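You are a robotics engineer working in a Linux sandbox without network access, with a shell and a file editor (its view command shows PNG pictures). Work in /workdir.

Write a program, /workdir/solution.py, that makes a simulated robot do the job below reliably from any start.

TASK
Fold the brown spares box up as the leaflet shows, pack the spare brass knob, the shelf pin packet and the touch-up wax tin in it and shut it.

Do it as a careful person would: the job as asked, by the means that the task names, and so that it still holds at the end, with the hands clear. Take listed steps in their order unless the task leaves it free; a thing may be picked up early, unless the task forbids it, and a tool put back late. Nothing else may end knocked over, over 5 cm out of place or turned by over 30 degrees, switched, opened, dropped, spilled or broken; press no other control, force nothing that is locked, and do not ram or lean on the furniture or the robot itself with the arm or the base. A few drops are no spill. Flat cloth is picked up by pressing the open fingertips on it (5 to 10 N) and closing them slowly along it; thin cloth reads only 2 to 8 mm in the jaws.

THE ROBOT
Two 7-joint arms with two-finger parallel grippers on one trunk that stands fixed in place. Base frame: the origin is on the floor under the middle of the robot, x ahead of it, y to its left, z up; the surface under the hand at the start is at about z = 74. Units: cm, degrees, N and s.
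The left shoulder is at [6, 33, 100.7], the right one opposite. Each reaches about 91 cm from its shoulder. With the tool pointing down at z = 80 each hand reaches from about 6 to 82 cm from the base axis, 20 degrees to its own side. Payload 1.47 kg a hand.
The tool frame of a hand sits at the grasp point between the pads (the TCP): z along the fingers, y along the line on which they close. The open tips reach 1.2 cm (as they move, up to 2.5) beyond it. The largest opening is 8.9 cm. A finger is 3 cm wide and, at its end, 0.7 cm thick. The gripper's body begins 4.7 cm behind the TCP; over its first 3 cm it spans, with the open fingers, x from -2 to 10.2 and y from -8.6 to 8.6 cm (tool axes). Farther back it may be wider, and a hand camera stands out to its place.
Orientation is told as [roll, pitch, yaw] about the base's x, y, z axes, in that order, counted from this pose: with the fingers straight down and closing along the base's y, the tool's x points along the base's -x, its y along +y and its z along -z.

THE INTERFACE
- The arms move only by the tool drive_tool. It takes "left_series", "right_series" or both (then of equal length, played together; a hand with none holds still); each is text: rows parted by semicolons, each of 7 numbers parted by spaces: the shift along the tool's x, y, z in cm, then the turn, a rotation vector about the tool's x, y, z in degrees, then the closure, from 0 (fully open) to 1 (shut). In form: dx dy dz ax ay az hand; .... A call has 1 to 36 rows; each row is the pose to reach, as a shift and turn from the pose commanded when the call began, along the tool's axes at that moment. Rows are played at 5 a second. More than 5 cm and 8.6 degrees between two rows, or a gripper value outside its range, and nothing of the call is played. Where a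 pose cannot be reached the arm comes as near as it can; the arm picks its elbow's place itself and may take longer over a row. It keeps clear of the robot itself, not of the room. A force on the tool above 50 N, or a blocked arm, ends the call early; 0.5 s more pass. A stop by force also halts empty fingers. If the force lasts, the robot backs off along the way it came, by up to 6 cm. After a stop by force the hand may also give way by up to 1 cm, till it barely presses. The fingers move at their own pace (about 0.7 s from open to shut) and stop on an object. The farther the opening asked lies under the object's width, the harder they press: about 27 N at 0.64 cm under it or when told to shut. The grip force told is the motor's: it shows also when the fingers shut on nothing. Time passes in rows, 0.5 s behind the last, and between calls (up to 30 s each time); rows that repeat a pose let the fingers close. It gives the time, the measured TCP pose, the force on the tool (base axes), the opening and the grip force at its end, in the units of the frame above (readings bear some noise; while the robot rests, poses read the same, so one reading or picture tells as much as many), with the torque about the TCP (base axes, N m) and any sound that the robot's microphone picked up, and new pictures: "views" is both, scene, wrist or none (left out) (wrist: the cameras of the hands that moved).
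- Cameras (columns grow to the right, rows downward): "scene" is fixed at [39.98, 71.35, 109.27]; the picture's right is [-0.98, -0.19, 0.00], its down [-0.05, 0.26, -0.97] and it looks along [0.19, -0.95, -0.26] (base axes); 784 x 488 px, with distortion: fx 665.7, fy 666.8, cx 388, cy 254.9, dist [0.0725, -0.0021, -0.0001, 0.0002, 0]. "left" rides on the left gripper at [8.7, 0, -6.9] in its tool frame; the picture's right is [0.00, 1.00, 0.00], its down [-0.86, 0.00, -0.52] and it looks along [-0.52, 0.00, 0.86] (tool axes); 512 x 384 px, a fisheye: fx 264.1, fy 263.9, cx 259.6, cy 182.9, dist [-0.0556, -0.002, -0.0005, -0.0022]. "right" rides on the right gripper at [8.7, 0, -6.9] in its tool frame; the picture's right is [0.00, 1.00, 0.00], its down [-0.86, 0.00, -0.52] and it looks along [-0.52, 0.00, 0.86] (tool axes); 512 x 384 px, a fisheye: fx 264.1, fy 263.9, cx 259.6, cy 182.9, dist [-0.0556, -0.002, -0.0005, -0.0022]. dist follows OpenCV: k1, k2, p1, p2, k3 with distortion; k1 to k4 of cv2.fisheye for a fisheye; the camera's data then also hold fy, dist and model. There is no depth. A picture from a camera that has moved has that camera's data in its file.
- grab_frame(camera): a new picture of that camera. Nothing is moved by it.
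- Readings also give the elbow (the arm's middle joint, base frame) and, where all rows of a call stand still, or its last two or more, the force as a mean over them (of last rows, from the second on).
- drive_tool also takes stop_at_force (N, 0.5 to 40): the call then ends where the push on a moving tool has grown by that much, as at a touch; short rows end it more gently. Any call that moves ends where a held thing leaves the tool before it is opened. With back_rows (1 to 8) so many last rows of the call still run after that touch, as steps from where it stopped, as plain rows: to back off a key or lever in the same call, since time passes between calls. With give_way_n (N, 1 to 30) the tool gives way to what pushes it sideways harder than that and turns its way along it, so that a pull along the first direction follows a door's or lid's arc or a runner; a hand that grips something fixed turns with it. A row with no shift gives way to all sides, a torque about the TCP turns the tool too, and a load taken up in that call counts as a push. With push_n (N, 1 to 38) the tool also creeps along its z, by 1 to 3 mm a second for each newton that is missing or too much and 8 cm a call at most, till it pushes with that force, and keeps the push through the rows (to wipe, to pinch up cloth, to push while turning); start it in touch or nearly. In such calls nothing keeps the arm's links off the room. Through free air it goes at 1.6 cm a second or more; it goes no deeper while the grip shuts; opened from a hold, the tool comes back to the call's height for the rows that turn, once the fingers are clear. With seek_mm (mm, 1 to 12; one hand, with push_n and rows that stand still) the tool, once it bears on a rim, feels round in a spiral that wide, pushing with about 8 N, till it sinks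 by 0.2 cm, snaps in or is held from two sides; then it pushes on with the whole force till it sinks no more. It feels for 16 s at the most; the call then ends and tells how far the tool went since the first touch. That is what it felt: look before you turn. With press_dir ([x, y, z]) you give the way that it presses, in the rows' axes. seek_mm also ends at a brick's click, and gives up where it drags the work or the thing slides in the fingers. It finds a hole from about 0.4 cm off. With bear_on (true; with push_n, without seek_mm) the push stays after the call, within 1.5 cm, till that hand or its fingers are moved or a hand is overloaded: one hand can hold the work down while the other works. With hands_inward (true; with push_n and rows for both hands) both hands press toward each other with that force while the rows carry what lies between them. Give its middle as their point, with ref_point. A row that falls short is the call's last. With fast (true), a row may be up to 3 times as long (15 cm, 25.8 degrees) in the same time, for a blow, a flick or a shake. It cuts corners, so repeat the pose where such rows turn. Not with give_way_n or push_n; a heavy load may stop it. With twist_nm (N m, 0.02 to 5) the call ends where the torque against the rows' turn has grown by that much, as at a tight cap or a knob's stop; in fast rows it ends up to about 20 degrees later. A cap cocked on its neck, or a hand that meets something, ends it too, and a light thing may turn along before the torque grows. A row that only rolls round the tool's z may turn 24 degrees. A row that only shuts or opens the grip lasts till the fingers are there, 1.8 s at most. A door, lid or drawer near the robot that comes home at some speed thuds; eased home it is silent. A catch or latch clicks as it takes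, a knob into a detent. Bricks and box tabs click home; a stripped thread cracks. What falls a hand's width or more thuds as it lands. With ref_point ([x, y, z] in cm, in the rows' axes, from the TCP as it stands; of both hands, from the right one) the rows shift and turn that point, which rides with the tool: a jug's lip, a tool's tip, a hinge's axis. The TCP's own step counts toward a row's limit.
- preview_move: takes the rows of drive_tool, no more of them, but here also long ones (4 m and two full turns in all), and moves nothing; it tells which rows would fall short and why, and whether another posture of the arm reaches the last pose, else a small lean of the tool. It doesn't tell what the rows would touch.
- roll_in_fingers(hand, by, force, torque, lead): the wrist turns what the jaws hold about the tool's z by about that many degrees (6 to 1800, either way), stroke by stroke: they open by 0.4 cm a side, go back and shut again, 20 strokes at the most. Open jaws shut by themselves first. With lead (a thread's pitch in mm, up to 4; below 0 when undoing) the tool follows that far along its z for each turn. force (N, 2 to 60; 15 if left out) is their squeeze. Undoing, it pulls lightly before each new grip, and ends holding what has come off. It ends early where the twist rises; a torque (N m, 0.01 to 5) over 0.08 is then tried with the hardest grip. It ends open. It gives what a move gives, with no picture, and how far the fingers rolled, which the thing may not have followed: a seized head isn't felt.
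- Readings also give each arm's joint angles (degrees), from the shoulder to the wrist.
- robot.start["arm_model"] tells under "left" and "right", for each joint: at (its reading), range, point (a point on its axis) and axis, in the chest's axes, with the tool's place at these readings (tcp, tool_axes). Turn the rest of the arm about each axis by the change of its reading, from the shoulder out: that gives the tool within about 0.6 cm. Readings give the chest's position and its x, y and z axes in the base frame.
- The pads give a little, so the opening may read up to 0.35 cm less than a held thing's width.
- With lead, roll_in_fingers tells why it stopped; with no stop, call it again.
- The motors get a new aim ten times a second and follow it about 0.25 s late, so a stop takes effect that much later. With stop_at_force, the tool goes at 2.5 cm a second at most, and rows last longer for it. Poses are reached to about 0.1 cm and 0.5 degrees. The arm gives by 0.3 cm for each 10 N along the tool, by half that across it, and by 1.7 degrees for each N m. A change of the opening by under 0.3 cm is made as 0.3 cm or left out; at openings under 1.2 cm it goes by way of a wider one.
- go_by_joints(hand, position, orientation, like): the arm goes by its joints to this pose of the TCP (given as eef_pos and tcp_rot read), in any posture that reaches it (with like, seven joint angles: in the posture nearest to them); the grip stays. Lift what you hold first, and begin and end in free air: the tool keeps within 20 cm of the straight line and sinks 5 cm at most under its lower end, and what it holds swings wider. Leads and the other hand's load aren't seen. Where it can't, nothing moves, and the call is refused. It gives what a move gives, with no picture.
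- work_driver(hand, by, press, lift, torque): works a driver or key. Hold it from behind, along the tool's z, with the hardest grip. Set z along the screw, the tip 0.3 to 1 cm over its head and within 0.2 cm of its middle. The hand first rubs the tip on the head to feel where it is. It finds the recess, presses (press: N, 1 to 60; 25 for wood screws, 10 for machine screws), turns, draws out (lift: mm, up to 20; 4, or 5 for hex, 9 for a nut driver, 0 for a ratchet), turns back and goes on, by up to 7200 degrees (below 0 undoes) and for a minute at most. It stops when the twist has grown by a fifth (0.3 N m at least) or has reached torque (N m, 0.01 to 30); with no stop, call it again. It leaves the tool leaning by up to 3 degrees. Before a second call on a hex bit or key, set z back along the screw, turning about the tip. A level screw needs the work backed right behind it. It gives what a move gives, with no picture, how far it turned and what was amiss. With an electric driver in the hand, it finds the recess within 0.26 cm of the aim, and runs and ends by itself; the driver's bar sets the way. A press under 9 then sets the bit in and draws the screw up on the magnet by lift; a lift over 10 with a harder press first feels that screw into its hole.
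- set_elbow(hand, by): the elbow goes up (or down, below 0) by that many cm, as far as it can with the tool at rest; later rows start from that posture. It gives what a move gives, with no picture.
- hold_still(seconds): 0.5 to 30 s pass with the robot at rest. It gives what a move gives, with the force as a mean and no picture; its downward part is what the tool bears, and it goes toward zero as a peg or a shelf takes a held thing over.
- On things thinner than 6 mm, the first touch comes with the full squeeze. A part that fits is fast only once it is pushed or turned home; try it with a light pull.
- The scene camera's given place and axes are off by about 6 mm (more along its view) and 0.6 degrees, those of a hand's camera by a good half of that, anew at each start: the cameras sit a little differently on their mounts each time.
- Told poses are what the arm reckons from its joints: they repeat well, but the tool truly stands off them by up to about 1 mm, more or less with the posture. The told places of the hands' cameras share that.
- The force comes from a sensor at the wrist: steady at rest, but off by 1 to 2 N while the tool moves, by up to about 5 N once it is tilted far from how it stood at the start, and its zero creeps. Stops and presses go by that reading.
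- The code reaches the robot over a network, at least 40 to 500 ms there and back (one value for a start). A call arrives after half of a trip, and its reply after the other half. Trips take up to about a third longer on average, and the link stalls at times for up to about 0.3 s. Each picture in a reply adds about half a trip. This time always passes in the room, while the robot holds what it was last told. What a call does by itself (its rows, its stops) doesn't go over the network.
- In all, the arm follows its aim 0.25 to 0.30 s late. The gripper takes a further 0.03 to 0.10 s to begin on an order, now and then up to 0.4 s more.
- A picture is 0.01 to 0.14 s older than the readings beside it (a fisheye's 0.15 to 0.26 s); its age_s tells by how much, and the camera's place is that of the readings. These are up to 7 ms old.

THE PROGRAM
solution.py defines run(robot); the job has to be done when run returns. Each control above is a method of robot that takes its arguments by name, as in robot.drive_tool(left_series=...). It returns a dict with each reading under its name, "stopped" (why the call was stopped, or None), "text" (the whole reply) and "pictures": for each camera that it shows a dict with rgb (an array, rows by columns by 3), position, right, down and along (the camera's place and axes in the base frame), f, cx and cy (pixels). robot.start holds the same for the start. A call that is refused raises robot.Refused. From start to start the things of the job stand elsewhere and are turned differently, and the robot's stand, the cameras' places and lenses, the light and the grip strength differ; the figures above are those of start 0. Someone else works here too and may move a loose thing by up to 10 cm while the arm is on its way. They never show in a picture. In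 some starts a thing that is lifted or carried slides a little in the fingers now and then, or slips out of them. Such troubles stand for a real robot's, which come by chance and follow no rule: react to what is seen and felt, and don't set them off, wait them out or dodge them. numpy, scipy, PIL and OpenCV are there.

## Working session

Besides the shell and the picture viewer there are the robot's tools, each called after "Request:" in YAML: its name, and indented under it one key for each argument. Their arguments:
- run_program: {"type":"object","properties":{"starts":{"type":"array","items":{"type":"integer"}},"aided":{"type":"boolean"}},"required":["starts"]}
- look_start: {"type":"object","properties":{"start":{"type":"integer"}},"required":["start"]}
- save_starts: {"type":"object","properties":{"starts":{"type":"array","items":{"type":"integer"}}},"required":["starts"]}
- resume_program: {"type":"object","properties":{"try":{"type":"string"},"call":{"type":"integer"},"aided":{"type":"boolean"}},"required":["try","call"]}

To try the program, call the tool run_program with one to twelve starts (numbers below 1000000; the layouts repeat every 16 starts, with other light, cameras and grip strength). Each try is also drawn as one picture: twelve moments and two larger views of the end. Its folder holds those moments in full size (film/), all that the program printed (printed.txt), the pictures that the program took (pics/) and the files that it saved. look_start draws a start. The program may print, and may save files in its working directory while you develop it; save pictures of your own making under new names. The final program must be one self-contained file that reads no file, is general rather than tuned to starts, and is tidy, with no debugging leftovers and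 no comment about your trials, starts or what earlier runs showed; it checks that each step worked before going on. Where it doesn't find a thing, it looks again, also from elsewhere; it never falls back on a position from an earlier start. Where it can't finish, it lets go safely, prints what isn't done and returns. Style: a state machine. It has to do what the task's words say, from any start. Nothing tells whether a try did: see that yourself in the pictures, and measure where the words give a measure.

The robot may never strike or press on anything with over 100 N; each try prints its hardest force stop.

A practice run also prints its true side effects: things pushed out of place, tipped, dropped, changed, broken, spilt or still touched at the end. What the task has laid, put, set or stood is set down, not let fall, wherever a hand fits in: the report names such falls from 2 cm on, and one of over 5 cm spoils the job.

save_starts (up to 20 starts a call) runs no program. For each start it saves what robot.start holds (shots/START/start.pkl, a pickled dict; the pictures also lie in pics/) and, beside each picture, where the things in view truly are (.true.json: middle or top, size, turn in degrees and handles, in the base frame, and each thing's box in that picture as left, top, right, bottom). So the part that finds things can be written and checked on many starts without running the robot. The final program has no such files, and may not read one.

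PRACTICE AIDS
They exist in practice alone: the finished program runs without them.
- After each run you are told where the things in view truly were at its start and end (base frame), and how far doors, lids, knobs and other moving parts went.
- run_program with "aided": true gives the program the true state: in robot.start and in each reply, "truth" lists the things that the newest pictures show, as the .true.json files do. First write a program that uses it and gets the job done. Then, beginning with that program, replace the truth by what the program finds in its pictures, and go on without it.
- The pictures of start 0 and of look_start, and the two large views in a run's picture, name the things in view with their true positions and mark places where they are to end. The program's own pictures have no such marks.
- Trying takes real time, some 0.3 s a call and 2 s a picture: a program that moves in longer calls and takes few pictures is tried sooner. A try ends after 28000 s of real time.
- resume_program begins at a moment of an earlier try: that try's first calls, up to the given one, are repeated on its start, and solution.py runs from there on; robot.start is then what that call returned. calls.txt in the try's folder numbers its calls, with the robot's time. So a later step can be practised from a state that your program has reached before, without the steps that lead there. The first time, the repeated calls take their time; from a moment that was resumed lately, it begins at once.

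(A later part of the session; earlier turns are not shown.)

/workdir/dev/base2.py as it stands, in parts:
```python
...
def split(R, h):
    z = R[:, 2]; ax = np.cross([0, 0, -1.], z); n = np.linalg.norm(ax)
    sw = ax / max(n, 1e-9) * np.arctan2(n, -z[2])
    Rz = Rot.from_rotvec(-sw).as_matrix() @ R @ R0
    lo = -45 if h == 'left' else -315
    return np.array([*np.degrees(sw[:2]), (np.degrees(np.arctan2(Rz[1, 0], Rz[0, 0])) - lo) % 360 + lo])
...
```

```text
truly, at the end (base frame, cm): brown spares box middle [49.9, -15.6, 74.1], turned -177.0 degrees; brown spares box inside top [49.9, -15.7, 74.3], turned -177.0 degrees; brown spares box wall top middle [49.6, -8.7, 79.0], turned to 86.5 degrees (shut 90.0, open 0.0); brown spares box front wall middle [49.6, -8.4, 76.6], turned to 89.4 degrees (shut 90.0, open 0.0); spares dish middle [53.1, 15.6, 74.7], turned -58.0 degrees; brown spares box inner wall middle [49.6, -9.1, 76.6], turned to 92.9 degrees (shut 90.0, open 0.0); brown spares box lid flap middle [49.6, -9.5, 77.0], turned to 89.0 degrees (shut 90.0, open 0.0); brown spares box lid middle [49.9, -16.1, 79.0], turned to 90.7 degrees (shut 90.0, open 0.0); brown spares box left lid wing middle [57.7, -15.5, 77.1], turned to 87.8 degrees (shut 90.0, open 0.0); brown spares box right lid wing middle [42.2, -16.2, 77.1], turned to 87.8 degrees (shut 90.0, open 0.0); brown spares box left side middle [58.0, -15.2, 76.6], turned to 90.0 degrees (shut 90.0, open 0.0); brown spares box right side middle [41.8, -15.9, 76.6], turned to 89.9 degrees (shut 90.0, open 0.0); brown spares box back wall middle [50.2, -22.7, 76.6], turned to 89.3 degrees (shut 90.0, open 0.0); brown spares box right back ear middle [44.8, -22.6, 76.6], turned to 89.9 degrees (shut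 90.0, open 0.0); spares box leaflet middle [82.4, -3.1, 87.3], turned -95.0 degrees
truly, parts that move: brown spares box left back ear turns from 90 (shut) to 0 (open) degrees: 0 at the start, -12.2 to 152.1 on the way, 89.5 at the end; brown spares box back wall turns from 90 (shut) to 0 (open) degrees: -0 at the start, -0.5 to 90.5 on the way, 89.3 at the end; brown spares box left side turns from 90 (shut) to 0 (open) degrees: -0 at the start, -0 to 142.2 on the way, 90 at the end; brown spares box left lid wing turns from 90 (shut) to 0 (open) degrees: 0 at the start, 0 to 105.3 on the way, 87.8 at the end; brown spares box lid turns from 90 (shut) to 0 (open) degrees: 0 at the start, -0.4 to 90.7 on the way, 90.7 at the end; brown spares box right back ear turns from 90 (shut) to 0 (open) degrees: 0 at the start, -15 to 153.5 on the way, 89.9 at the end; brown spares box right lid wing turns from 90 (shut) to 0 (open) degrees: 0 at the start, 0 to 104.4 on the way, 87.8 at the end; brown spares box right side turns from 90 (shut) to 0 (open) degrees: -0 at the start, -0 to 143.4 on the way, 89.9 at the end
The box is folded, packed and shut.

start 109: the program ran to its end; ended at 664 s after 336 calls; force stops 0; side effects: none; picture: runs/059_start109/film.png
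truly, at the start (base frame, cm): brown spares box middle [54.3, -2.6, 74.1], turned 160.0 degrees; spare brass knob middle [38.4, 24.5, 75.8], turned -95.0 degrees; brown spares box inside top [54.2, -2.7, 74.3], turned 160.0 degrees; shelf pin packet middle [46.2, 23.8, 75.3], turned -89.0 degrees; touch-up wax tin middle [54.0, 23.1, 75.3], turned -95.0 degrees; brown spares box right side middle [44.4, 1.1, 74.1], turned to -0.0 degrees (shut 90.0, open 0.0); brown spares box right back ear middle [41.1, -7.9, 74.1], turned to 0.0 degrees (shut 90.0, open 0.0); brown spares box back wall middle [51.0, -11.6, 74.1], turned to -0.0 degrees (shut 90.0, open 0.0); brown spares box right front ear middle [47.7, 10.2, 74.1], turned to -0.0 degrees (shut 90.0, open 0.0); brown spares box front wall middle [57.6, 6.4, 74.1], turned to -0.0 degrees (shut 90.0, open 0.0); brown spares box right lid wing middle [38.8, -17.0, 74.1], turned to 0.0 degrees (shut 90.0, open 0.0); brown spares box lid middle [47.8, -20.0, 74.1], turned to 0.0 degrees (shut 90.0, open 0.0); brown spares box wall top middle [58.5, 9.0, 74.1], turned to -0.0 degrees (shut 90.0, open 0.0); brown spares box left side middle [64.2, -6.2, 74.1], turned to -0.0 degrees (shut 90.0, open 0.0); brown spares box left back ear middle [60.9, -15.1, 74.1], turned to 0.0 degrees (shut 90.0, open 0.0); brown spares box inner wall middle [59.4, 11.5, 74.1], turned to 0.0 degrees (shut 90.0, open 0.0)
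truly, at the end (base frame, cm): brown spares box middle [46.7, -4.4, 74.1], turned -172.0 degrees; brown spares box inside top [46.7, -4.6, 74.3], turned -172.0 degrees; brown spares box wall top middle [45.7, 2.4, 79.0], turned to 85.8 degrees (shut 90.0, open 0.0); spares dish middle [46.2, 23.8, 74.7], turned -95.0 degrees; brown spares box front wall middle [45.7, 2.7, 76.6], turned to 89.5 degrees (shut 90.0, open 0.0); brown spares box inner wall middle [45.8, 2.1, 76.6], turned to 94.6 degrees (shut 90.0, open 0.0); brown spares box lid flap middle [45.8, 1.7, 77.0], turned to 87.8 degrees (shut 90.0, open 0.0); brown spares box lid middle [46.7, -5.0, 79.0], turned to 90.9 degrees (shut 90.0, open 0.0); brown spares box right lid wing middle [39.0, -5.7, 77.1], turned to 87.8 degrees (shut 90.0, open 0.0); brown spares box left lid wing middle [54.4, -3.6, 77.1], turned to 87.8 degrees (shut 90.0, open 0.0); brown spares box right side middle [38.6, -5.5, 76.6], turned to 89.9 degrees (shut 90.0, open 0.0); brown spares box left side middle [54.7, -3.3, 76.6], turned to 90.0 degrees (shut 90.0, open 0.0); brown spares box back wall middle [47.6, -11.5, 76.6], turned to 89.1 degrees (shut 90.0, open 0.0); brown spares box right back ear middle [42.2, -11.9, 76.5], turned to 89.5 degrees (shut 90.0, open 0.0); spares box leaflet middle [79.0, -4.0, 87.3], turned -99.0 degrees
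truly, parts that move: brown spares box right side turns from 90 (shut) to 0 (open) degrees: -0 at the start, -0 to 142.4 on the way, 89.9 at the end; brown spares box right back ear turns from 90 (shut) to 0 (open) degrees: 0 at the start, -12.8 to 151.8 on the way, 89.5 at the end; brown spares box back wall turns from 90 (shut) to 0 (open) degrees: -0 at the start, -0.7 to 90.5 on the way, 89.1 at the end; brown spares box right front ear turns from 90 (shut) to 0 (open) degrees: -0 at the start, -12.5 to 146.4 on the way, 89.6 at the end; brown spares box front wall turns from 90 (shut) to 0 (open) degrees: -0 at the start, -0 to 93.3 on the way, 89.5 at the end; brown spares box right lid wing turns from 90 (shut) to 0 (open) degrees: 0 at the start, 0 to 105 on the way, 87.8 at the end; brown spares box lid turns from 90 (shut) to 0 (open) degrees: 0 at the start, -0.2 to 90.9 on the way, 90.9 at the end; brown spares box wall top turns from 90 (shut) to 0 (open) degrees: -0 at the start, -0 to 97.9 on the way, 85.8 at the end
The box is folded, packed and shut.

start 110: the program ran to its end; ended at 709 s after 340 calls; force stops 0; side effects: none; picture: runs/059_start110/film.png
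truly, at the start (base frame, cm): brown spares box middle [62.2, -2.1, 74.1], turned 132.0 degrees; spare brass knob middle [55.7, 39.4, 75.8], turned -165.0 degrees; brown spares box inside top [62.1, -2.2, 74.3], turned 132.0 degrees; shelf pin packet middle [57.7, 31.8, 75.3], turned -159.0 degrees; touch-up wax tin middle [59.7, 24.3, 75.3], turned -165.0 degrees; brown spares box right lid wing middle [41.8, -7.8, 74.1], turned to 0.0 degrees (shut 90.0, open 0.0); brown spares box lid middle [48.5, -14.6, 74.1], turned to -0.0 degrees (shut 90.0, open 0.0); brown spares box right back ear middle [48.1, -0.7, 74.1], turned to 0.0 degrees (shut 90.0, open 0.0); brown spares box lid flap middle [42.1, -20.4, 74.1], turned to 0.0 degrees (shut 90.0, open 0.0); brown spares box back wall middle [55.1, -8.5, 74.1], turned to -0.0 degrees (shut 90.0, open 0.0); spares dish middle [57.7, 31.8, 74.7], turned -165.0 degrees; brown spares box left lid wing middle [54.7, -21.9, 74.1], turned to 0.0 degrees (shut 90.0, open 0.0); brown spares box right side middle [55.1, 5.7, 74.1], turned to 0.0 degrees (shut 90.0, open 0.0); brown spares box left back ear middle [62.3, -16.3, 74.1], turned to 0.0 degrees (shut 90.0, open 0.0); brown spares box right front ear middle [62.3, 12.3, 74.1], turned to -0.0 degrees (shut 90.0, open 0.0)
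truly, at the end (base frame, cm): brown spares box middle [50.9, -5.0, 74.1], turned -175.0 degrees; brown spares box inside top [50.9, -5.2, 74.3], turned -175.0 degrees; brown spares box wall top middle [50.3, 1.8, 79.0], turned to 86.0 degrees (shut 90.0, open 0.0); brown spares box front wall middle [50.2, 2.2, 76.6], turned to 89.5 degrees (shut 90.0, open 0.0); brown spares box inner wall middle [50.3, 1.5, 76.6], turned to 94.1 degrees (shut 90.0, open 0.0); brown spares box lid flap middle [50.3, 1.0, 77.0], turned to 86.5 degrees (shut 90.0, open 0.0); brown spares box lid middle [51.0, -5.7, 78.9], turned to 92.2 degrees (shut 90.0, open 0.0); spares dish middle [57.7, 31.8, 74.7], turned -165.0 degrees; brown spares box right lid wing middle [43.2, -6.1, 77.1], turned to 87.8 degrees (shut 90.0, open 0.0); brown spares box left lid wing middle [58.7, -4.7, 77.1], turned to 87.8 degrees (shut 90.0, open 0.0); brown spares box right side middle [42.8, -5.8, 76.6], turned to 90.0 degrees (shut 90.0, open 0.0); brown spares box left side middle [59.0, -4.2, 76.6], turned to 90.0 degrees (shut 90.0, open 0.0); brown spares box back wall middle [51.6, -12.2, 76.6], turned to 87.7 degrees (shut 90.0, open 0.0)
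truly, parts that move: brown spares box right lid wing turns from 90 (shut) to 0 (open) degrees: 0 at the start, 0 to 104.8 on the way, 87.8 at the end; brown spares box lid turns from 90 (shut) to 0 (open) degrees: -0 at the start, -1.1 to 92.2 on the way, 92.2 at the end; brown spares box right back ear turns from 90 (shut) to 0 (open) degrees: 0 at the start, -11.7 to 150.8 on the way, 89.4 at the end; brown spares box lid flap turns from 90 (shut) to 0 (open) degrees: 0 at the start, 0 to 116.4 on the way, 86.5 at the end; brown spares box back wall turns from 90 (shut) to 0 (open) degrees: -0 at the start, -0.7 to 90.5 on the way, 87.7 at the end; brown spares box left lid wing turns from 90 (shut) to 0 (open) degrees: 0 at the start, 0 to 105.1 on the way, 87.8 at the end; brown spares box right side turns from 90 (shut) to 0 (open) degrees: 0 at the start, -0.7 to 142 on the way, 90 at the end; brown spares box left back ear turns from 90 (shut) to 0 (open) degrees: 0 at the start, -11.5 to 153.3 on the way, 89.7 at the end
The box is folded, packed and shut.

start 111: the program ran to its end; ended at 668 s after 336 calls; force stops 0; side effects: none; picture: runs/059_start111/film.png
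truly, at the start (base frame, cm): brown spares box middle [58.6, -8.9, 74.1], turned 166.0 degrees; spare brass knob middle [62.5, 17.3, 75.8], turned -49.0 degrees; brown spares box inside top [58.6, -9.0, 74.3], turned 166.0 degrees; shelf pin packet middle [68.4, 22.4, 75.3], turned -43.0 degrees; touch-up wax tin middle [74.2, 27.5, 75.3], turned -49.0 degrees; spares dish middle [68.4, 22.4, 74.7], turned -49.0 degrees; brown spares box right back ear middle [46.1, -15.6, 74.1], turned to 0.0 degrees (shut 90.0, open 0.0); brown spares box right side middle [48.3, -6.4, 74.1], turned to -0.0 degrees (shut 90.0, open 0.0); brown spares box right lid wing middle [44.9, -25.0, 74.1], turned to 0.0 degrees (shut 90.0, open 0.0); brown spares box right front ear middle [50.7, 3.1, 74.1], turned to -0.0 degrees (shut 90.0, open 0.0); brown spares box back wall middle [56.4, -18.2, 74.1], turned to -0.0 degrees (shut 90.0, open 0.0); brown spares box inner wall middle [62.2, 5.7, 74.1], turned to 0.0 degrees (shut 90.0, open 0.0); brown spares box wall top middle [61.5, 3.1, 74.1], turned to -0.0 degrees (shut 90.0, open 0.0); brown spares box lid middle [54.2, -27.0, 74.1], turned to -0.0 degrees (shut 90.0, open 0.0); brown spares box front wall middle [60.9, 0.5, 74.1], turned to -0.0 degrees (shut 90.0, open 0.0)
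truly, at the end (base frame, cm): brown spares box inside top [50.9, -7.5, 74.3], turned -175.0 degrees; brown spares box wall top middle [50.3, -0.5, 79.0], turned to 85.9 degrees (shut 90.0, open 0.0); brown spares box front wall middle [50.3, -0.2, 76.6], turned to 89.5 degrees (shut 90.0, open 0.0); brown spares box inner wall middle [50.3, -0.8, 76.6], turned to 94.3 degrees (shut 90.0, open 0.0); brown spares box lid flap middle [50.4, -1.2, 77.0], turned to 87.2 degrees (shut 90.0, open 0.0); brown spares box lid middle [50.9, -7.9, 79.0], turned to 91.6 degrees (shut 90.0, open 0.0); brown spares box right lid wing middle [43.1, -8.3, 77.1], turned to 87.8 degrees (shut 90.0, open 0.0); brown spares box right side middle [42.7, -8.0, 76.6], turned to 90.0 degrees (shut 90.0, open 0.0); brown spares box left side middle [59.0, -6.7, 76.6], turned to 90.0 degrees (shut 90.0, open 0.0); spares dish middle [68.4, 22.4, 74.7], turned -49.0 degrees; brown spares box back wall middle [51.4, -14.5, 76.6], turned to 88.4 degrees (shut 90.0, open 0.0); spares box leaflet middle [88.2, -26.2, 87.3], turned -93.0 degrees
truly, parts that move: brown spares box right back ear turns from 90 (shut) to 0 (open) degrees: 0 at the start, -12.3 to 150.8 on the way, 89.5 at the end; brown spares box right side turns from 90 (shut) to 0 (open) degrees: -0 at the start, -0.6 to 142.1 on the way, 90 at the end; brown spares box right lid wing turns from 90 (shut) to 0 (open) degrees: 0 at the start, 0 to 105.4 on the way, 87.8 at the end; brown spares box right front ear turns from 90 (shut) to 0 (open) degrees: -0 at the start, -12 to 147.3 on the way, 89.6 at the end; brown spares box back wall turns from 90 (shut) to 0 (open) degrees: -0 at the start, -0.6 to 90.5 on the way, 88.4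 at the end; brown spares box inner wall turns from 90 (shut) to 0 (open) degrees: 0 at the start, 0 to 101.6 on the way, 94.3 at the end; brown spares box wall top turns from 90 (shut) to 0 (open) degrees: -0 at the start, -0 to 97.7 on the way, 85.9 at the end; brown spares box lid turns from 90 (shut) to 0 (open) degrees: -0 at the start, -0.2 to 91.6 on the way, 91.6 at the end
The box is folded, packed and shut.
```

```bash
cd /workdir && cp solution.py dev/solution_059.py && ls runs/059_start100/pics | grep png | tail -16 | tr '\n' ' ' && cat > dev/packed.py <<'EOF'
import cv2,glob,sys,numpy as np
ims=[]
for d in sorted(glob.glob('/workdir/runs/%s_*'%sys.argv[1])):
    F=sorted(f for f in glob.glob(d+'/pics/*_left.png'))
    im=cv2.imread(F[-5]); cv2.putText(im,d.split('start')[1],(10,30),0,1,(0,255,0),2); ims.append(cv2.resize(im,None,fx=.85,fy=.85,interpolation=cv2.INTER_AREA))
while len(ims)%4: ims.append(0*ims[0])
cv2.imwrite('/workdir/v/packed.png',np.vstack([np.hstack(ims[k:k+4]) for k in range(0,len(ims),4)]))
EOF
python dev/packed.py 059
```

```text
312_left.png 317_left.png 318_right.png 325_left.png 327_left.png 329_left.png 334_left.png 335_right.png 341_left.png 346_left.png 347_right.png 363_left.png 365_left.png 366_right.png 383_left.png 384_right.png 
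```

View /workdir/v/packed.png

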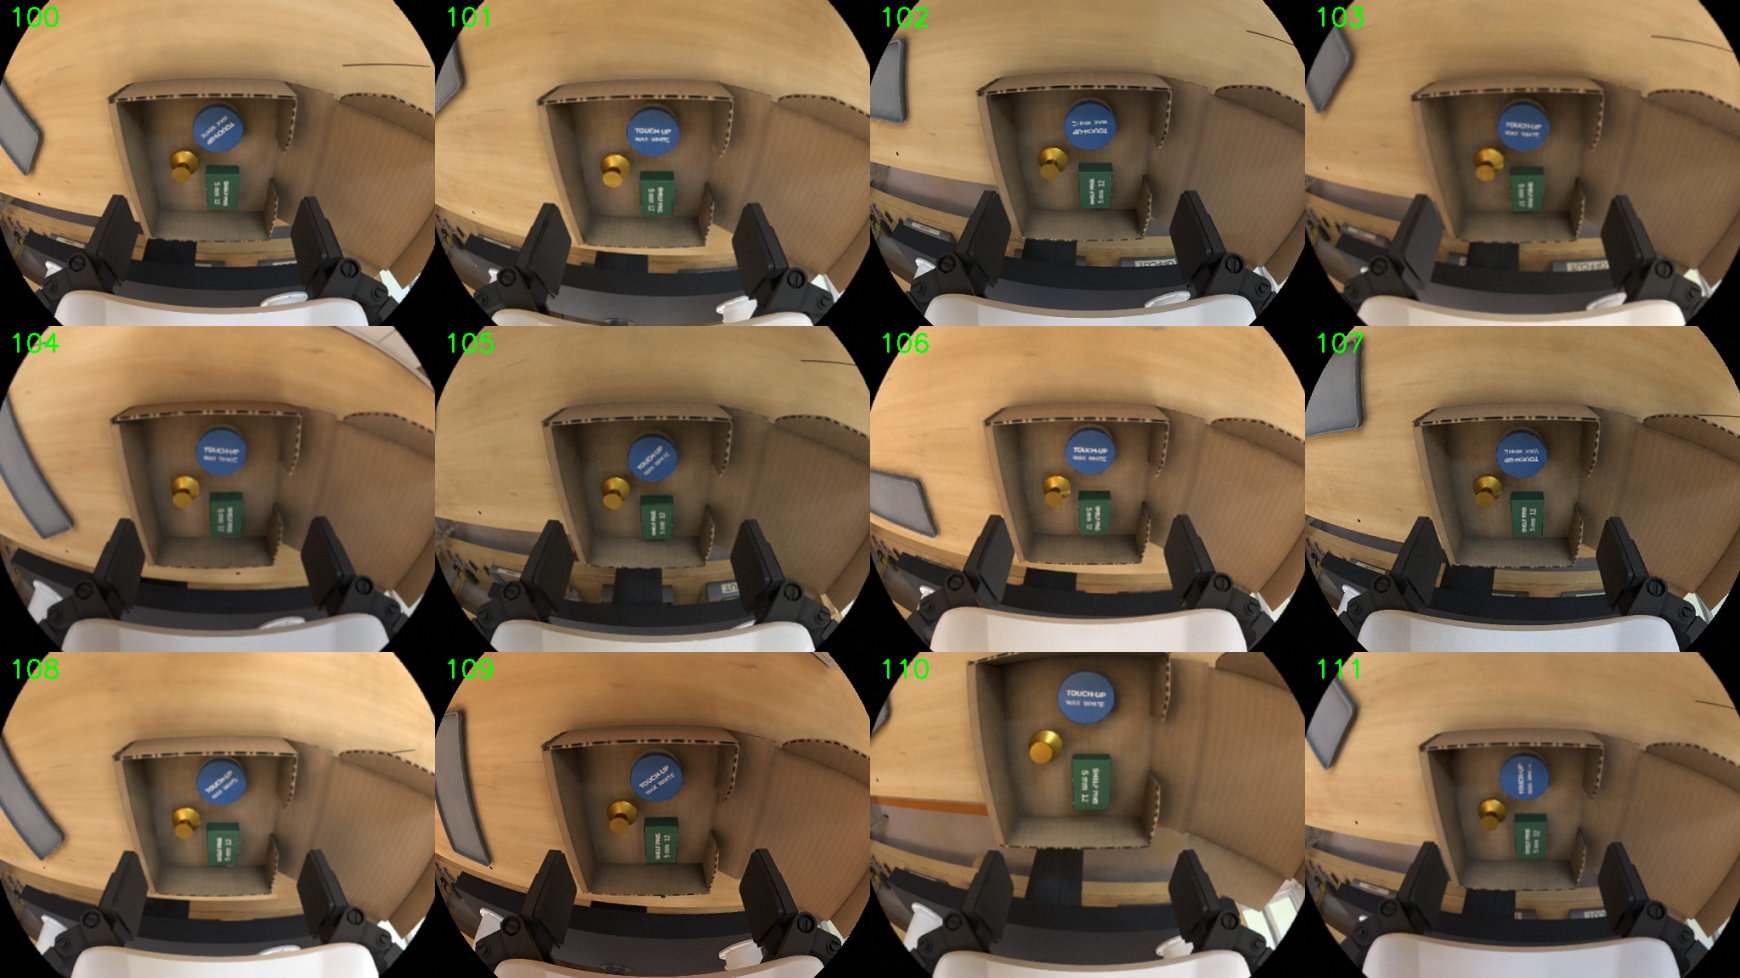

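View /workdir/runs/059_start105/film.png

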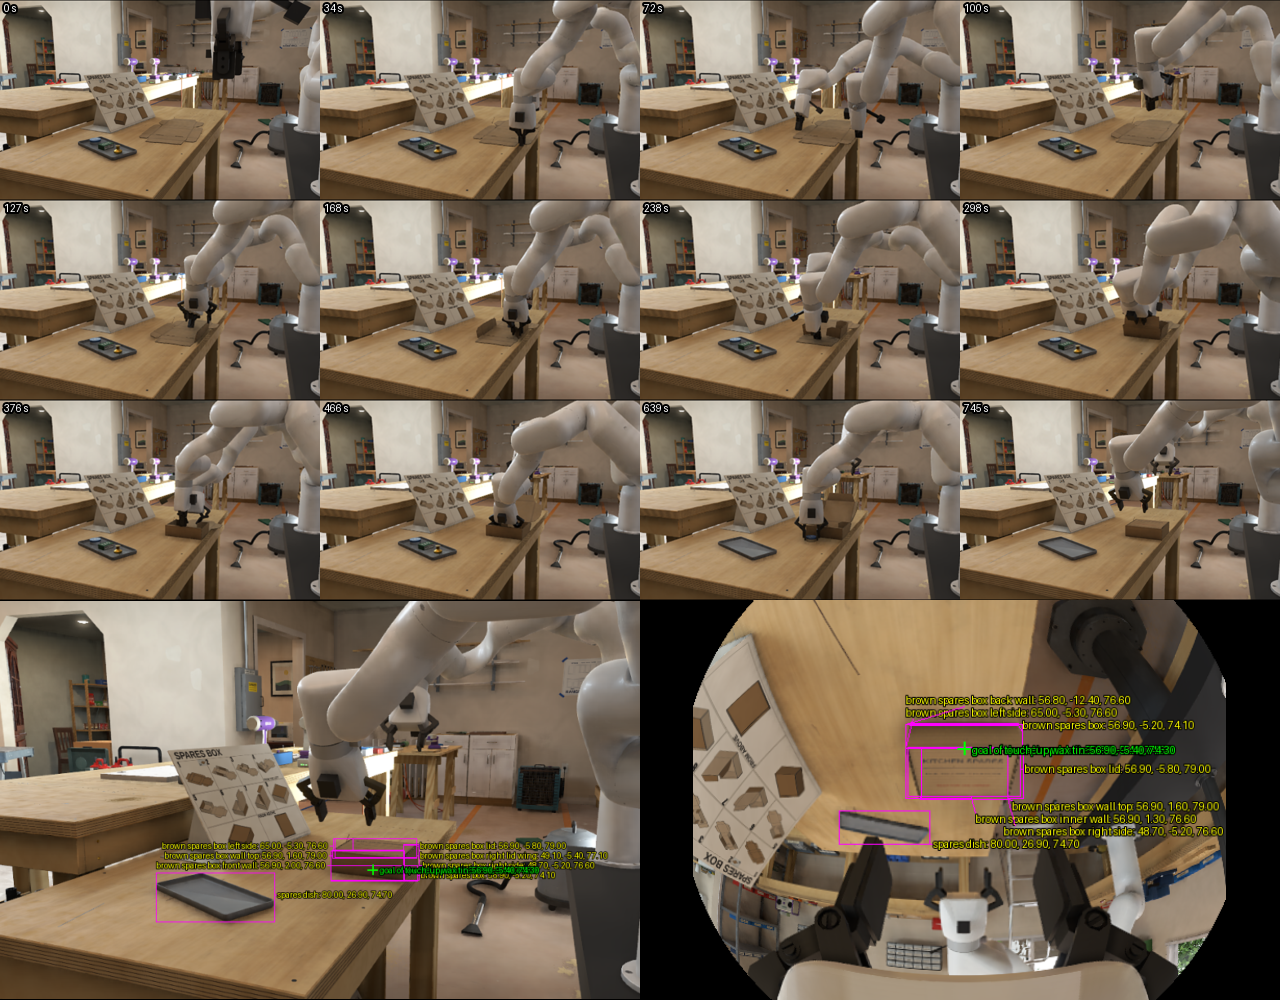

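Request:
run_program:
  starts: [112,113,114,115,128,129,130,131,144,146,153,500007]

```text
start 112: the program ran to its end; ended at 674 s after 337 calls; force stops 0; side effects: none; picture: runs/060_start112/film.png
truly, at the start (base frame, cm): brown spares box middle [60.2, -16.4, 74.1], turned 159.0 degrees; spare brass knob middle [55.8, 15.2, 75.8], turned -113.0 degrees; brown spares box inside top [60.2, -16.6, 74.3], turned 159.0 degrees; shelf pin packet middle [63.0, 12.1, 75.3], turned -107.0 degrees; touch-up wax tin middle [70.2, 9.1, 75.3], turned -113.0 degrees; brown spares box right back ear middle [47.0, -21.6, 74.1], turned to 0.0 degrees (shut 90.0, open 0.0); brown spares box right side middle [50.3, -12.7, 74.1], turned to -0.0 degrees (shut 90.0, open 0.0); brown spares box right lid wing middle [44.7, -30.8, 74.1], turned to 0.0 degrees (shut 90.0, open 0.0); brown spares box back wall middle [56.8, -25.4, 74.1], turned to -0.0 degrees (shut 90.0, open 0.0); spares dish middle [63.0, 12.1, 74.7], turned -113.0 degrees; brown spares box lid middle [53.7, -33.9, 74.1], turned to -0.0 degrees (shut 90.0, open 0.0); brown spares box right front ear middle [53.8, -3.6, 74.1], turned to -0.0 degrees (shut 90.0, open 0.0); brown spares box front wall middle [63.6, -7.5, 74.1], turned to -0.0 degrees (shut 90.0, open 0.0); brown spares box lid flap middle [50.6, -41.9, 74.1], turned to 0.0 degrees (shut 90.0, open 0.0); brown spares box inner wall middle [65.5, -2.4, 74.1], turned to 0.0 degrees (shut 90.0, open 0.0); brown spares box wall top middle [64.6, -4.9, 74.1], turned to -0.0 degrees (shut 90.0, open 0.0)
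truly, at the end (base frame, cm): brown spares box middle [50.6, -12.5, 74.1], turned -177.0 degrees; brown spares box inside top [50.6, -12.7, 74.3], turned -177.0 degrees; brown spares box wall top middle [50.3, -5.7, 79.0], turned to 86.2 degrees (shut 90.0, open 0.0); brown spares box front wall middle [50.2, -5.4, 76.6], turned to 89.5 degrees (shut 90.0, open 0.0); brown spares box inner wall middle [50.3, -6.0, 76.6], turned to 94.2 degrees (shut 90.0, open 0.0); brown spares box lid flap middle [50.3, -6.4, 77.0], turned to 88.2 degrees (shut 90.0, open 0.0); spares dish middle [63.0, 12.1, 74.7], turned -113.0 degrees; brown spares box lid middle [50.6, -13.1, 79.0], turned to 90.5 degrees (shut 90.0, open 0.0); brown spares box right lid wing middle [42.9, -13.2, 77.1], turned to 87.7 degrees (shut 90.0, open 0.0); brown spares box left lid wing middle [58.4, -12.4, 77.1], turned to 87.8 degrees (shut 90.0, open 0.0); brown spares box right side middle [42.5, -13.0, 76.6], turned to 89.5 degrees (shut 90.0, open 0.0); brown spares box left side middle [58.8, -12.1, 76.6], turned to 90.0 degrees (shut 90.0, open 0.0); brown spares box back wall middle [51.0, -19.7, 76.6], turned to 89.5 degrees (shut 90.0, open 0.0)
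truly, parts that move: brown spares box right back ear turns from 90 (shut) to 0 (open) degrees: 0 at the start, -12 to 150.8 on the way, 89.6 at the end; brown spares box right side turns from 90 (shut) to 0 (open) degrees: -0 at the start, -0.2 to 142 on the way, 89.5 at the end; brown spares box right lid wing turns from 90 (shut) to 0 (open) degrees: 0 at the start, 0 to 104.1 on the way, 87.7 at the end; brown spares box back wall turns from 90 (shut) to 0 (open) degrees: -0 at the start, -0.6 to 90.5 on the way, 89.5 at the end; brown spares box lid turns from 90 (shut) to 0 (open) degrees: -0 at the start, -0.1 to 90.5 on the way, 90.5 at the end; brown spares box right front ear turns from 90 (shut) to 0 (open) degrees: -0 at the start, -11.8 to 147.5 on the way, 89.6 at the end; brown spares box front wall turns from 90 (shut) to 0 (open) degrees: -0 at the start, -0.1 to 93.3 on the way, 89.5 at the end; brown spares box lid flap turns from 90 (shut) to 0 (open) degrees: 0 at the start, 0 to 115.2 on the way, 88.2 at the end
The box is folded, packed and shut.

start 113: the program ran to its end; ended at 748 s after 334 calls; force stops 0; side effects: none; picture: runs/060_start113/film.png
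truly, at the start (base frame, cm): brown spares box middle [45.5, -24.7, 74.1], turned -162.0 degrees; spare brass knob middle [49.7, 21.9, 75.8], turned -147.0 degrees; brown spares box inside top [45.6, -24.8, 74.3], turned -162.0 degrees; shelf pin packet middle [54.0, 15.3, 75.3], turned -141.0 degrees; touch-up wax tin middle [58.2, 8.8, 75.3], turned -147.0 degrees; brown spares box front wall middle [42.6, -15.5, 74.1], turned to -0.0 degrees (shut 90.0, open 0.0); brown spares box wall top middle [41.8, -12.9, 74.1], turned to -0.0 degrees (shut 90.0, open 0.0); brown spares box inner wall middle [41.0, -10.4, 74.1], turned to 0.0 degrees (shut 90.0, open 0.0); brown spares box right front ear middle [32.5, -18.6, 74.1], turned to -0.0 degrees (shut 90.0, open 0.0); brown spares box right side middle [35.5, -27.9, 74.1], turned to -0.0 degrees (shut 90.0, open 0.0); brown spares box left front ear middle [52.6, -12.2, 74.1], turned to -0.0 degrees (shut 90.0, open 0.0); brown spares box left side middle [55.6, -21.4, 74.1], turned to -0.0 degrees (shut 90.0, open 0.0); brown spares box back wall middle [48.5, -33.8, 74.1], turned to -0.0 degrees (shut 90.0, open 0.0); spares dish middle [54.0, 15.3, 74.7], turned -147.0 degrees; brown spares box right back ear middle [38.4, -37.0, 74.1], turned to 0.0 degrees (shut 90.0, open 0.0); brown spares box left back ear middle [58.5, -30.5, 74.1], turned to 0.0 degrees (shut 90.0, open 0.0)
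truly, at the end (base frame, cm): brown spares box middle [45.8, -14.4, 74.1], turned -175.0 degrees; brown spares box inside top [45.9, -14.6, 74.3], turned -175.0 degrees; brown spares box wall top middle [45.3, -7.6, 79.0], turned to 84.0 degrees (shut 90.0, open 0.0); brown spares box front wall middle [45.2, -7.3, 76.6], turned to 89.4 degrees (shut 90.0, open 0.0); brown spares box inner wall middle [45.3, -8.0, 76.7], turned to 95.3 degrees (shut 90.0, open 0.0); brown spares box lid flap middle [45.3, -8.4, 77.0], turned to 87.9 degrees (shut 90.0, open 0.0); spares dish middle [54.0, 15.3, 74.7], turned -147.0 degrees; brown spares box lid middle [45.9, -15.1, 79.0], turned to 91.7 degrees (shut 90.0, open 0.0); brown spares box right lid wing middle [38.1, -15.5, 77.1], turned to 87.8 degrees (shut 90.0, open 0.0); brown spares box left lid wing middle [53.6, -14.1, 77.1], turned to 87.8 degrees (shut 90.0, open 0.0); brown spares box right side middle [37.7, -15.1, 76.6], turned to 90.0 degrees (shut 90.0, open 0.0); brown spares box left side middle [54.0, -13.8, 76.6], turned to 90.0 degrees (shut 90.0, open 0.0); brown spares box back wall middle [46.5, -21.7, 76.6], turned to 88.2 degrees (shut 90.0, open 0.0); brown spares box right back ear middle [41.0, -21.7, 76.5], turned to 89.5 degrees (shut 90.0, open 0.0); spares box leaflet middle [78.0, -19.2, 87.3], turned -91.0 degrees
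truly, parts that move: brown spares box front wall turns from 90 (shut) to 0 (open) degrees: -0 at the start, -0.1 to 93 on the way, 89.4 at the end; brown spares box wall top turns from 90 (shut) to 0 (open) degrees: -0 at the start, -0 to 97.8 on the way, 84 at the end; brown spares box inner wall turns from 90 (shut) to 0 (open) degrees: 0 at the start, 0 to 109.5 on the way, 95.3 at the end; brown spares box right front ear turns from 90 (shut) to 0 (open) degrees: -0 at the start, -12.5 to 148.7 on the way, 89.6 at the end; brown spares box right side turns from 90 (shut) to 0 (open) degrees: -0 at the start, -0 to 142.4 on the way, 90 at the end; brown spares box left front ear turns from 90 (shut) to 0 (open) degrees: -0 at the start, -11.7 to 144.5 on the way, 89.6 at the end; brown spares box left side turns from 90 (shut) to 0 (open) degrees: -0 at the start, -0 to 142.1 on the way, 90 at the end; brown spares box back wall turns from 90 (shut) to 0 (open) degrees: -0 at the start, -0.6 to 90.5 on the way, 88.2 at the end
The box is folded, packed and shut.

start 114: the program ran to its end; ended at 691 s after 340 calls; force stops 0; side effects: none; picture: runs/060_start114/film.png
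truly, at the start (base frame, cm): brown spares box middle [63.5, -9.5, 74.1], turned 149.0 degrees; spare brass knob middle [59.1, 26.1, 75.8], turned -73.0 degrees; brown spares box inside top [63.4, -9.6, 74.3], turned 149.0 degrees; shelf pin packet middle [66.5, 28.4, 75.3], turned -67.0 degrees; touch-up wax tin middle [74.0, 30.7, 75.3], turned -73.0 degrees; brown spares box right back ear middle [49.6, -12.3, 74.1], turned to 0.0 degrees (shut 90.0, open 0.0); brown spares box right side middle [54.4, -4.1, 74.1], turned to -0.0 degrees (shut 90.0, open 0.0); brown spares box right lid wing middle [45.6, -20.9, 74.1], turned to 0.0 degrees (shut 90.0, open 0.0); brown spares box right front ear middle [59.4, 4.3, 74.1], turned to -0.0 degrees (shut 90.0, open 0.0); brown spares box back wall middle [58.6, -17.7, 74.1], turned to -0.0 degrees (shut 90.0, open 0.0); brown spares box lid middle [54.0, -25.5, 74.1], turned to 0.0 degrees (shut 90.0, open 0.0); brown spares box front wall middle [68.4, -1.2, 74.1], turned to -0.0 degrees (shut 90.0, open 0.0); brown spares box wall top middle [69.8, 1.1, 74.1], turned to -0.0 degrees (shut 90.0, open 0.0); brown spares box inner wall middle [71.2, 3.4, 74.1], turned to 0.0 degrees (shut 90.0, open 0.0); brown spares box lid flap middle [49.6, -32.9, 74.1], turned to 0.0 degrees (shut 90.0, open 0.0); brown spares box left back ear middle [67.7, -23.1, 74.1], turned to 0.0 degrees (shut 90.0, open 0.0)
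truly, at the end (base frame, cm): brown spares box middle [49.7, -4.7, 74.1], turned -176.0 degrees; brown spares box inside top [49.8, -4.9, 74.3], turned -176.0 degrees; brown spares box wall top middle [49.3, 2.1, 79.0], turned to 84.1 degrees (shut 90.0, open 0.0); brown spares box front wall middle [49.3, 2.5, 76.6], turned to 89.5 degrees (shut 90.0, open 0.0); brown spares box inner wall middle [49.3, 1.8, 76.7], turned to 95.5 degrees (shut 90.0, open 0.0); brown spares box lid flap middle [49.3, 1.4, 77.0], turned to 88.5 degrees (shut 90.0, open 0.0); brown spares box lid middle [49.8, -5.3, 79.0], turned to 90.9 degrees (shut 90.0, open 0.0); brown spares box left lid wing middle [57.5, -4.4, 77.2], turned to 87.8 degrees (shut 90.0, open 0.0); brown spares box right lid wing middle [42.0, -5.5, 77.2], turned to 87.8 degrees (shut 90.0, open 0.0); brown spares box left side middle [57.9, -4.1, 76.6], turned to 90.0 degrees (shut 90.0, open 0.0); brown spares box right side middle [41.6, -5.2, 76.6], turned to 90.0 degrees (shut 90.0, open 0.0); spares dish middle [66.6, 28.4, 74.7], turned -73.0 degrees; brown spares box back wall middle [50.2, -11.9, 76.6], turned to 89.0 degrees (shut 90.0, open 0.0); spares box leaflet middle [90.0, -14.8, 87.3], turned -94.0 degrees
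truly, parts that move: brown spares box right back ear turns from 90 (shut) to 0 (open) degrees: 0 at the start, -13.2 to 153.5 on the way, 89.5 at the end; brown spares box right side turns from 90 (shut) to 0 (open) degrees: -0 at the start, -0 to 142.6 on the way, 90 at the end; brown spares box right lid wing turns from 90 (shut) to 0 (open) degrees: 0 at the start, 0 to 104.6 on the way, 87.8 at the end; brown spares box right front ear turns from 90 (shut) to 0 (open) degrees: -0 at the start, -12.9 to 145.9 on the way, 89.6 at the end; brown spares box back wall turns from 90 (shut) to 0 (open) degrees: -0 at the start, -0.7 to 90.5 on the way, 89 at the end; brown spares box lid turns from 90 (shut) to 0 (open) degrees: 0 at the start, -1.1 to 90.9 on the way, 90.9 at the end; brown spares box front wall turns from 90 (shut) to 0 (open) degrees: -0 at the start, -0 to 92.8 on the way, 89.5 at the end; brown spares box wall top turns from 90 (shut) to 0 (open) degrees: -0 at the start, -0 to 97.8 on the way, 84.1 at the end
The box is folded, packed and shut.

start 115: the program ran to its end; ended at 844 s after 360 calls; force stops 0; side effects: none; picture: runs/060_start115/film.png
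truly, at the start (base frame, cm): brown spares box middle [57.3, -7.0, 74.1], turned -178.0 degrees; spare brass knob middle [56.7, 33.4, 75.8], turned -147.0 degrees; brown spares box inside top [57.3, -7.2, 74.3], turned -178.0 degrees; shelf pin packet middle [61.0, 26.9, 75.3], turned -141.0 degrees; touch-up wax tin middle [65.2, 20.3, 75.3], turned -147.0 degrees; brown spares box right back ear middle [47.1, -16.9, 74.1], turned to 0.0 degrees (shut 90.0, open 0.0); brown spares box right side middle [46.7, -7.4, 74.1], turned to -0.0 degrees (shut 90.0, open 0.0); brown spares box right lid wing middle [48.5, -26.3, 74.1], turned to 0.0 degrees (shut 90.0, open 0.0); brown spares box back wall middle [57.7, -16.6, 74.1], turned to -0.0 degrees (shut 90.0, open 0.0); brown spares box right front ear middle [46.4, 2.3, 74.1], turned to -0.0 degrees (shut 90.0, open 0.0); spares dish middle [61.0, 26.9, 74.7], turned -147.0 degrees; brown spares box lid middle [58.0, -25.6, 74.1], turned to 0.0 degrees (shut 90.0, open 0.0); brown spares box inner wall middle [56.7, 8.0, 74.1], turned to 0.0 degrees (shut 90.0, open 0.0); brown spares box wall top middle [56.8, 5.3, 74.1], turned to -0.0 degrees (shut 90.0, open 0.0); brown spares box front wall middle [56.9, 2.6, 74.1], turned to -0.0 degrees (shut 90.0, open 0.0); brown spares box lid flap middle [58.3, -34.2, 74.1], turned to 0.0 degrees (shut 90.0, open 0.0)
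truly, at the end (base frame, cm): brown spares box inside top [49.9, -4.1, 74.3], turned -173.0 degrees; brown spares box wall top middle [49.1, 2.9, 79.0], turned to 82.7 degrees (shut 90.0, open 0.0); brown spares box front wall middle [49.0, 3.2, 76.6], turned to 89.5 degrees (shut 90.0, open 0.0); brown spares box inner wall middle [49.1, 2.5, 76.7], turned to 97.3 degrees (shut 90.0, open 0.0); brown spares box lid flap middle [49.2, 2.1, 77.0], turned to 87.0 degrees (shut 90.0, open 0.0); spares dish middle [61.0, 26.9, 74.7], turned -147.0 degrees; brown spares box lid middle [49.9, -4.6, 79.0], turned to 91.8 degrees (shut 90.0, open 0.0); brown spares box left lid wing middle [57.6, -3.4, 77.2], turned to 87.8 degrees (shut 90.0, open 0.0); brown spares box right lid wing middle [42.2, -5.2, 77.2], turned to 87.7 degrees (shut 90.0, open 0.0); brown spares box left side middle [58.0, -3.0, 76.6], turned to 89.9 degrees (shut 90.0, open 0.0); brown spares box right side middle [41.8, -4.9, 76.6], turned to 89.6 degrees (shut 90.0, open 0.0); brown spares box back wall middle [50.7, -11.1, 76.6], turned to 88.1 degrees (shut 90.0, open 0.0); spares box leaflet middle [88.8, -9.0, 87.3], turned -84.0 degrees
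truly, parts that move: brown spares box right back ear turns from 90 (shut) to 0 (open) degrees: 0 at the start, -12.4 to 150.6 on the way, 89.5 at the end; brown spares box right side turns from 90 (shut) to 0 (open) degrees: -0 at the start, -2.2 to 142 on the way, 89.6 at the end; brown spares box right lid wing turns from 90 (shut) to 0 (open) degrees: 0 at the start, 0 to 105.1 on the way, 87.7 at the end; brown spares box back wall turns from 90 (shut) to 0 (open) degrees: -0 at the start, -0.5 to 90.5 on the way, 88.1 at the end; brown spares box right front ear turns from 90 (shut) to 0 (open) degrees: -0 at the start, -12.1 to 146.2 on the way, 89.6 at the end; brown spares box lid turns from 90 (shut) to 0 (open) degrees: 0 at the start, -0.2 to 91.8 on the way, 91.8 at the end; brown spares box inner wall turns from 90 (shut) to 0 (open) degrees: 0 at the start, 0 to 109.8 on the way, 97.3 at the end; brown spares box wall top turns from 90 (shut) to 0 (open) degrees: -0 at the start, -0 to 98.4 on the way, 82.7 at the end
Setback at the step "start_sides": the blank slipped from between the hands.
The box is folded, packed and shut.

start 128: the program ran to its end; ended at 651 s after 337 calls; force stops 0; side effects: none; picture: runs/060_start128/film.png
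truly, at the start (base frame, cm): brown spares box middle [60.2, -16.4, 74.1], turned 159.0 degrees; spare brass knob middle [55.8, 15.2, 75.8], turned -113.0 degrees; brown spares box inside top [60.2, -16.6, 74.3], turned 159.0 degrees; shelf pin packet middle [63.0, 12.1, 75.3], turned -107.0 degrees; touch-up wax tin middle [70.2, 9.1, 75.3], turned -113.0 degrees; brown spares box right back ear middle [47.0, -21.6, 74.1], turned to 0.0 degrees (shut 90.0, open 0.0); brown spares box right side middle [50.3, -12.7, 74.1], turned to -0.0 degrees (shut 90.0, open 0.0); spares dish middle [63.0, 12.1, 74.7], turned -113.0 degrees; brown spares box right lid wing middle [44.7, -30.8, 74.1], turned to 0.0 degrees (shut 90.0, open 0.0); brown spares box right front ear middle [53.8, -3.6, 74.1], turned to -0.0 degrees (shut 90.0, open 0.0); brown spares box back wall middle [56.8, -25.4, 74.1], turned to -0.0 degrees (shut 90.0, open 0.0); brown spares box lid middle [53.7, -33.9, 74.1], turned to -0.0 degrees (shut 90.0, open 0.0); brown spares box front wall middle [63.6, -7.5, 74.1], turned to -0.0 degrees (shut 90.0, open 0.0); brown spares box wall top middle [64.6, -4.9, 74.1], turned to -0.0 degrees (shut 90.0, open 0.0); brown spares box inner wall middle [65.5, -2.4, 74.1], turned to 0.0 degrees (shut 90.0, open 0.0); brown spares box left back ear middle [66.7, -29.0, 74.1], turned to 0.0 degrees (shut 90.0, open 0.0)
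truly, at the end (base frame, cm): brown spares box middle [50.6, -13.6, 74.1], turned -176.0 degrees; brown spares box inside top [50.6, -13.7, 74.3], turned -176.0 degrees; brown spares box wall top middle [50.1, -6.7, 79.0], turned to 83.8 degrees (shut 90.0, open 0.0); brown spares box front wall middle [50.1, -6.4, 76.6], turned to 89.5 degrees (shut 90.0, open 0.0); brown spares box inner wall middle [50.1, -7.1, 76.7], turned to 95.7 degrees (shut 90.0, open 0.0); brown spares box lid flap middle [50.1, -7.5, 77.0], turned to 88.5 degrees (shut 90.0, open 0.0); spares dish middle [63.0, 12.1, 74.7], turned -113.0 degrees; brown spares box lid middle [50.6, -14.1, 79.0], turned to 91.0 degrees (shut 90.0, open 0.0); brown spares box left lid wing middle [58.3, -13.3, 77.2], turned to 87.8 degrees (shut 90.0, open 0.0); brown spares box right side middle [42.4, -14.2, 76.6], turned to 90.0 degrees (shut 90.0, open 0.0); brown spares box left side middle [58.7, -13.0, 76.6], turned to 90.0 degrees (shut 90.0, open 0.0); brown spares box back wall middle [51.1, -20.8, 76.6], turned to 88.9 degrees (shut 90.0, open 0.0)
truly, parts that move: brown spares box right back ear turns from 90 (shut) to 0 (open) degrees: 0 at the start, -12.4 to 152.2 on the way, 89.5 at the end; brown spares box right side turns from 90 (shut) to 0 (open) degrees: -0 at the start, -0.9 to 142.3 on the way, 90 at the end; brown spares box right lid wing turns from 90 (shut) to 0 (open) degrees: 0 at the start, 0 to 105 on the way, 87.8 at the end; brown spares box right front ear turns from 90 (shut) to 0 (open) degrees: -0 at the start, -12.1 to 146.6 on the way, 89.6 at the end; brown spares box back wall turns from 90 (shut) to 0 (open) degrees: -0 at the start, -0.7 to 90.5 on the way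, 88.9 at the end; brown spares box lid turns from 90 (shut) to 0 (open) degrees: -0 at the start, -0 to 91 on the way, 91 at the end; brown spares box front wall turns from 90 (shut) to 0 (open) degrees: -0 at the start, -0 to 93.5 on the way, 89.5 at the end; brown spares box wall top turns from 90 (shut) to 0 (open) degrees: -0 at the start, -0 to 98.2 on the way, 83.8 at the end
The box is folded, packed and shut.

start 129: the program ran to its end; ended at 767 s after 345 calls; force stops 0; side effects: none; picture: runs/060_start129/film.png
truly, at the start (base frame, cm): brown spares box middle [45.5, -24.7, 74.1], turned -162.0 degrees; spare brass knob middle [49.7, 21.9, 75.8], turned -147.0 degrees; brown spares box inside top [45.6, -24.8, 74.3], turned -162.0 degrees; shelf pin packet middle [54.0, 15.3, 75.3], turned -141.0 degrees; touch-up wax tin middle [58.2, 8.8, 75.3], turned -147.0 degrees; brown spares box front wall middle [42.6, -15.5, 74.1], turned to -0.0 degrees (shut 90.0, open 0.0); brown spares box wall top middle [41.8, -12.9, 74.1], turned to -0.0 degrees (shut 90.0, open 0.0); brown spares box inner wall middle [41.0, -10.4, 74.1], turned to 0.0 degrees (shut 90.0, open 0.0); brown spares box left front ear middle [52.6, -12.2, 74.1], turned to -0.0 degrees (shut 90.0, open 0.0); brown spares box right front ear middle [32.5, -18.6, 74.1], turned to -0.0 degrees (shut 90.0, open 0.0); brown spares box left side middle [55.6, -21.4, 74.1], turned to -0.0 degrees (shut 90.0, open 0.0); brown spares box right side middle [35.5, -27.9, 74.1], turned to -0.0 degrees (shut 90.0, open 0.0); spares dish middle [54.0, 15.3, 74.7], turned -147.0 degrees; brown spares box back wall middle [48.5, -33.8, 74.1], turned to -0.0 degrees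 (shut 90.0, open 0.0); brown spares box left back ear middle [58.5, -30.5, 74.1], turned to 0.0 degrees (shut 90.0, open 0.0); brown spares box right back ear middle [38.4, -37.0, 74.1], turned to 0.0 degrees (shut 90.0, open 0.0)
truly, at the end (base frame, cm): brown spares box middle [47.7, -14.8, 74.1], turned -178.0 degrees; brown spares box inside top [47.7, -14.9, 74.3], turned -178.0 degrees; brown spares box wall top middle [47.5, -7.9, 79.0], turned to 85.5 degrees (shut 90.0, open 0.0); brown spares box front wall middle [47.5, -7.6, 76.6], turned to 89.4 degrees (shut 90.0, open 0.0); brown spares box inner wall middle [47.5, -8.3, 76.6], turned to 94.3 degrees (shut 90.0, open 0.0); brown spares box lid flap middle [47.5, -8.7, 77.0], turned to 88.1 degrees (shut 90.0, open 0.0); spares dish middle [54.0, 15.3, 74.7], turned -147.0 degrees; brown spares box lid middle [47.8, -15.4, 79.0], turned to 91.2 degrees (shut 90.0, open 0.0); brown spares box left lid wing middle [55.5, -14.8, 77.1], turned to 87.9 degrees (shut 90.0, open 0.0); brown spares box right lid wing middle [40.0, -15.3, 77.2], turned to 87.8 degrees (shut 90.0, open 0.0); brown spares box left side middle [55.9, -14.5, 76.6], turned to 90.4 degrees (shut 90.0, open 0.0); brown spares box right side middle [39.6, -15.0, 76.6], turned to 90.0 degrees (shut 90.0, open 0.0); brown spares box back wall middle [48.0, -22.0, 76.6], turned to 88.8 degrees (shut 90.0, open 0.0); spares box leaflet middle [78.0, -19.2, 87.3], turned -91.0 degrees
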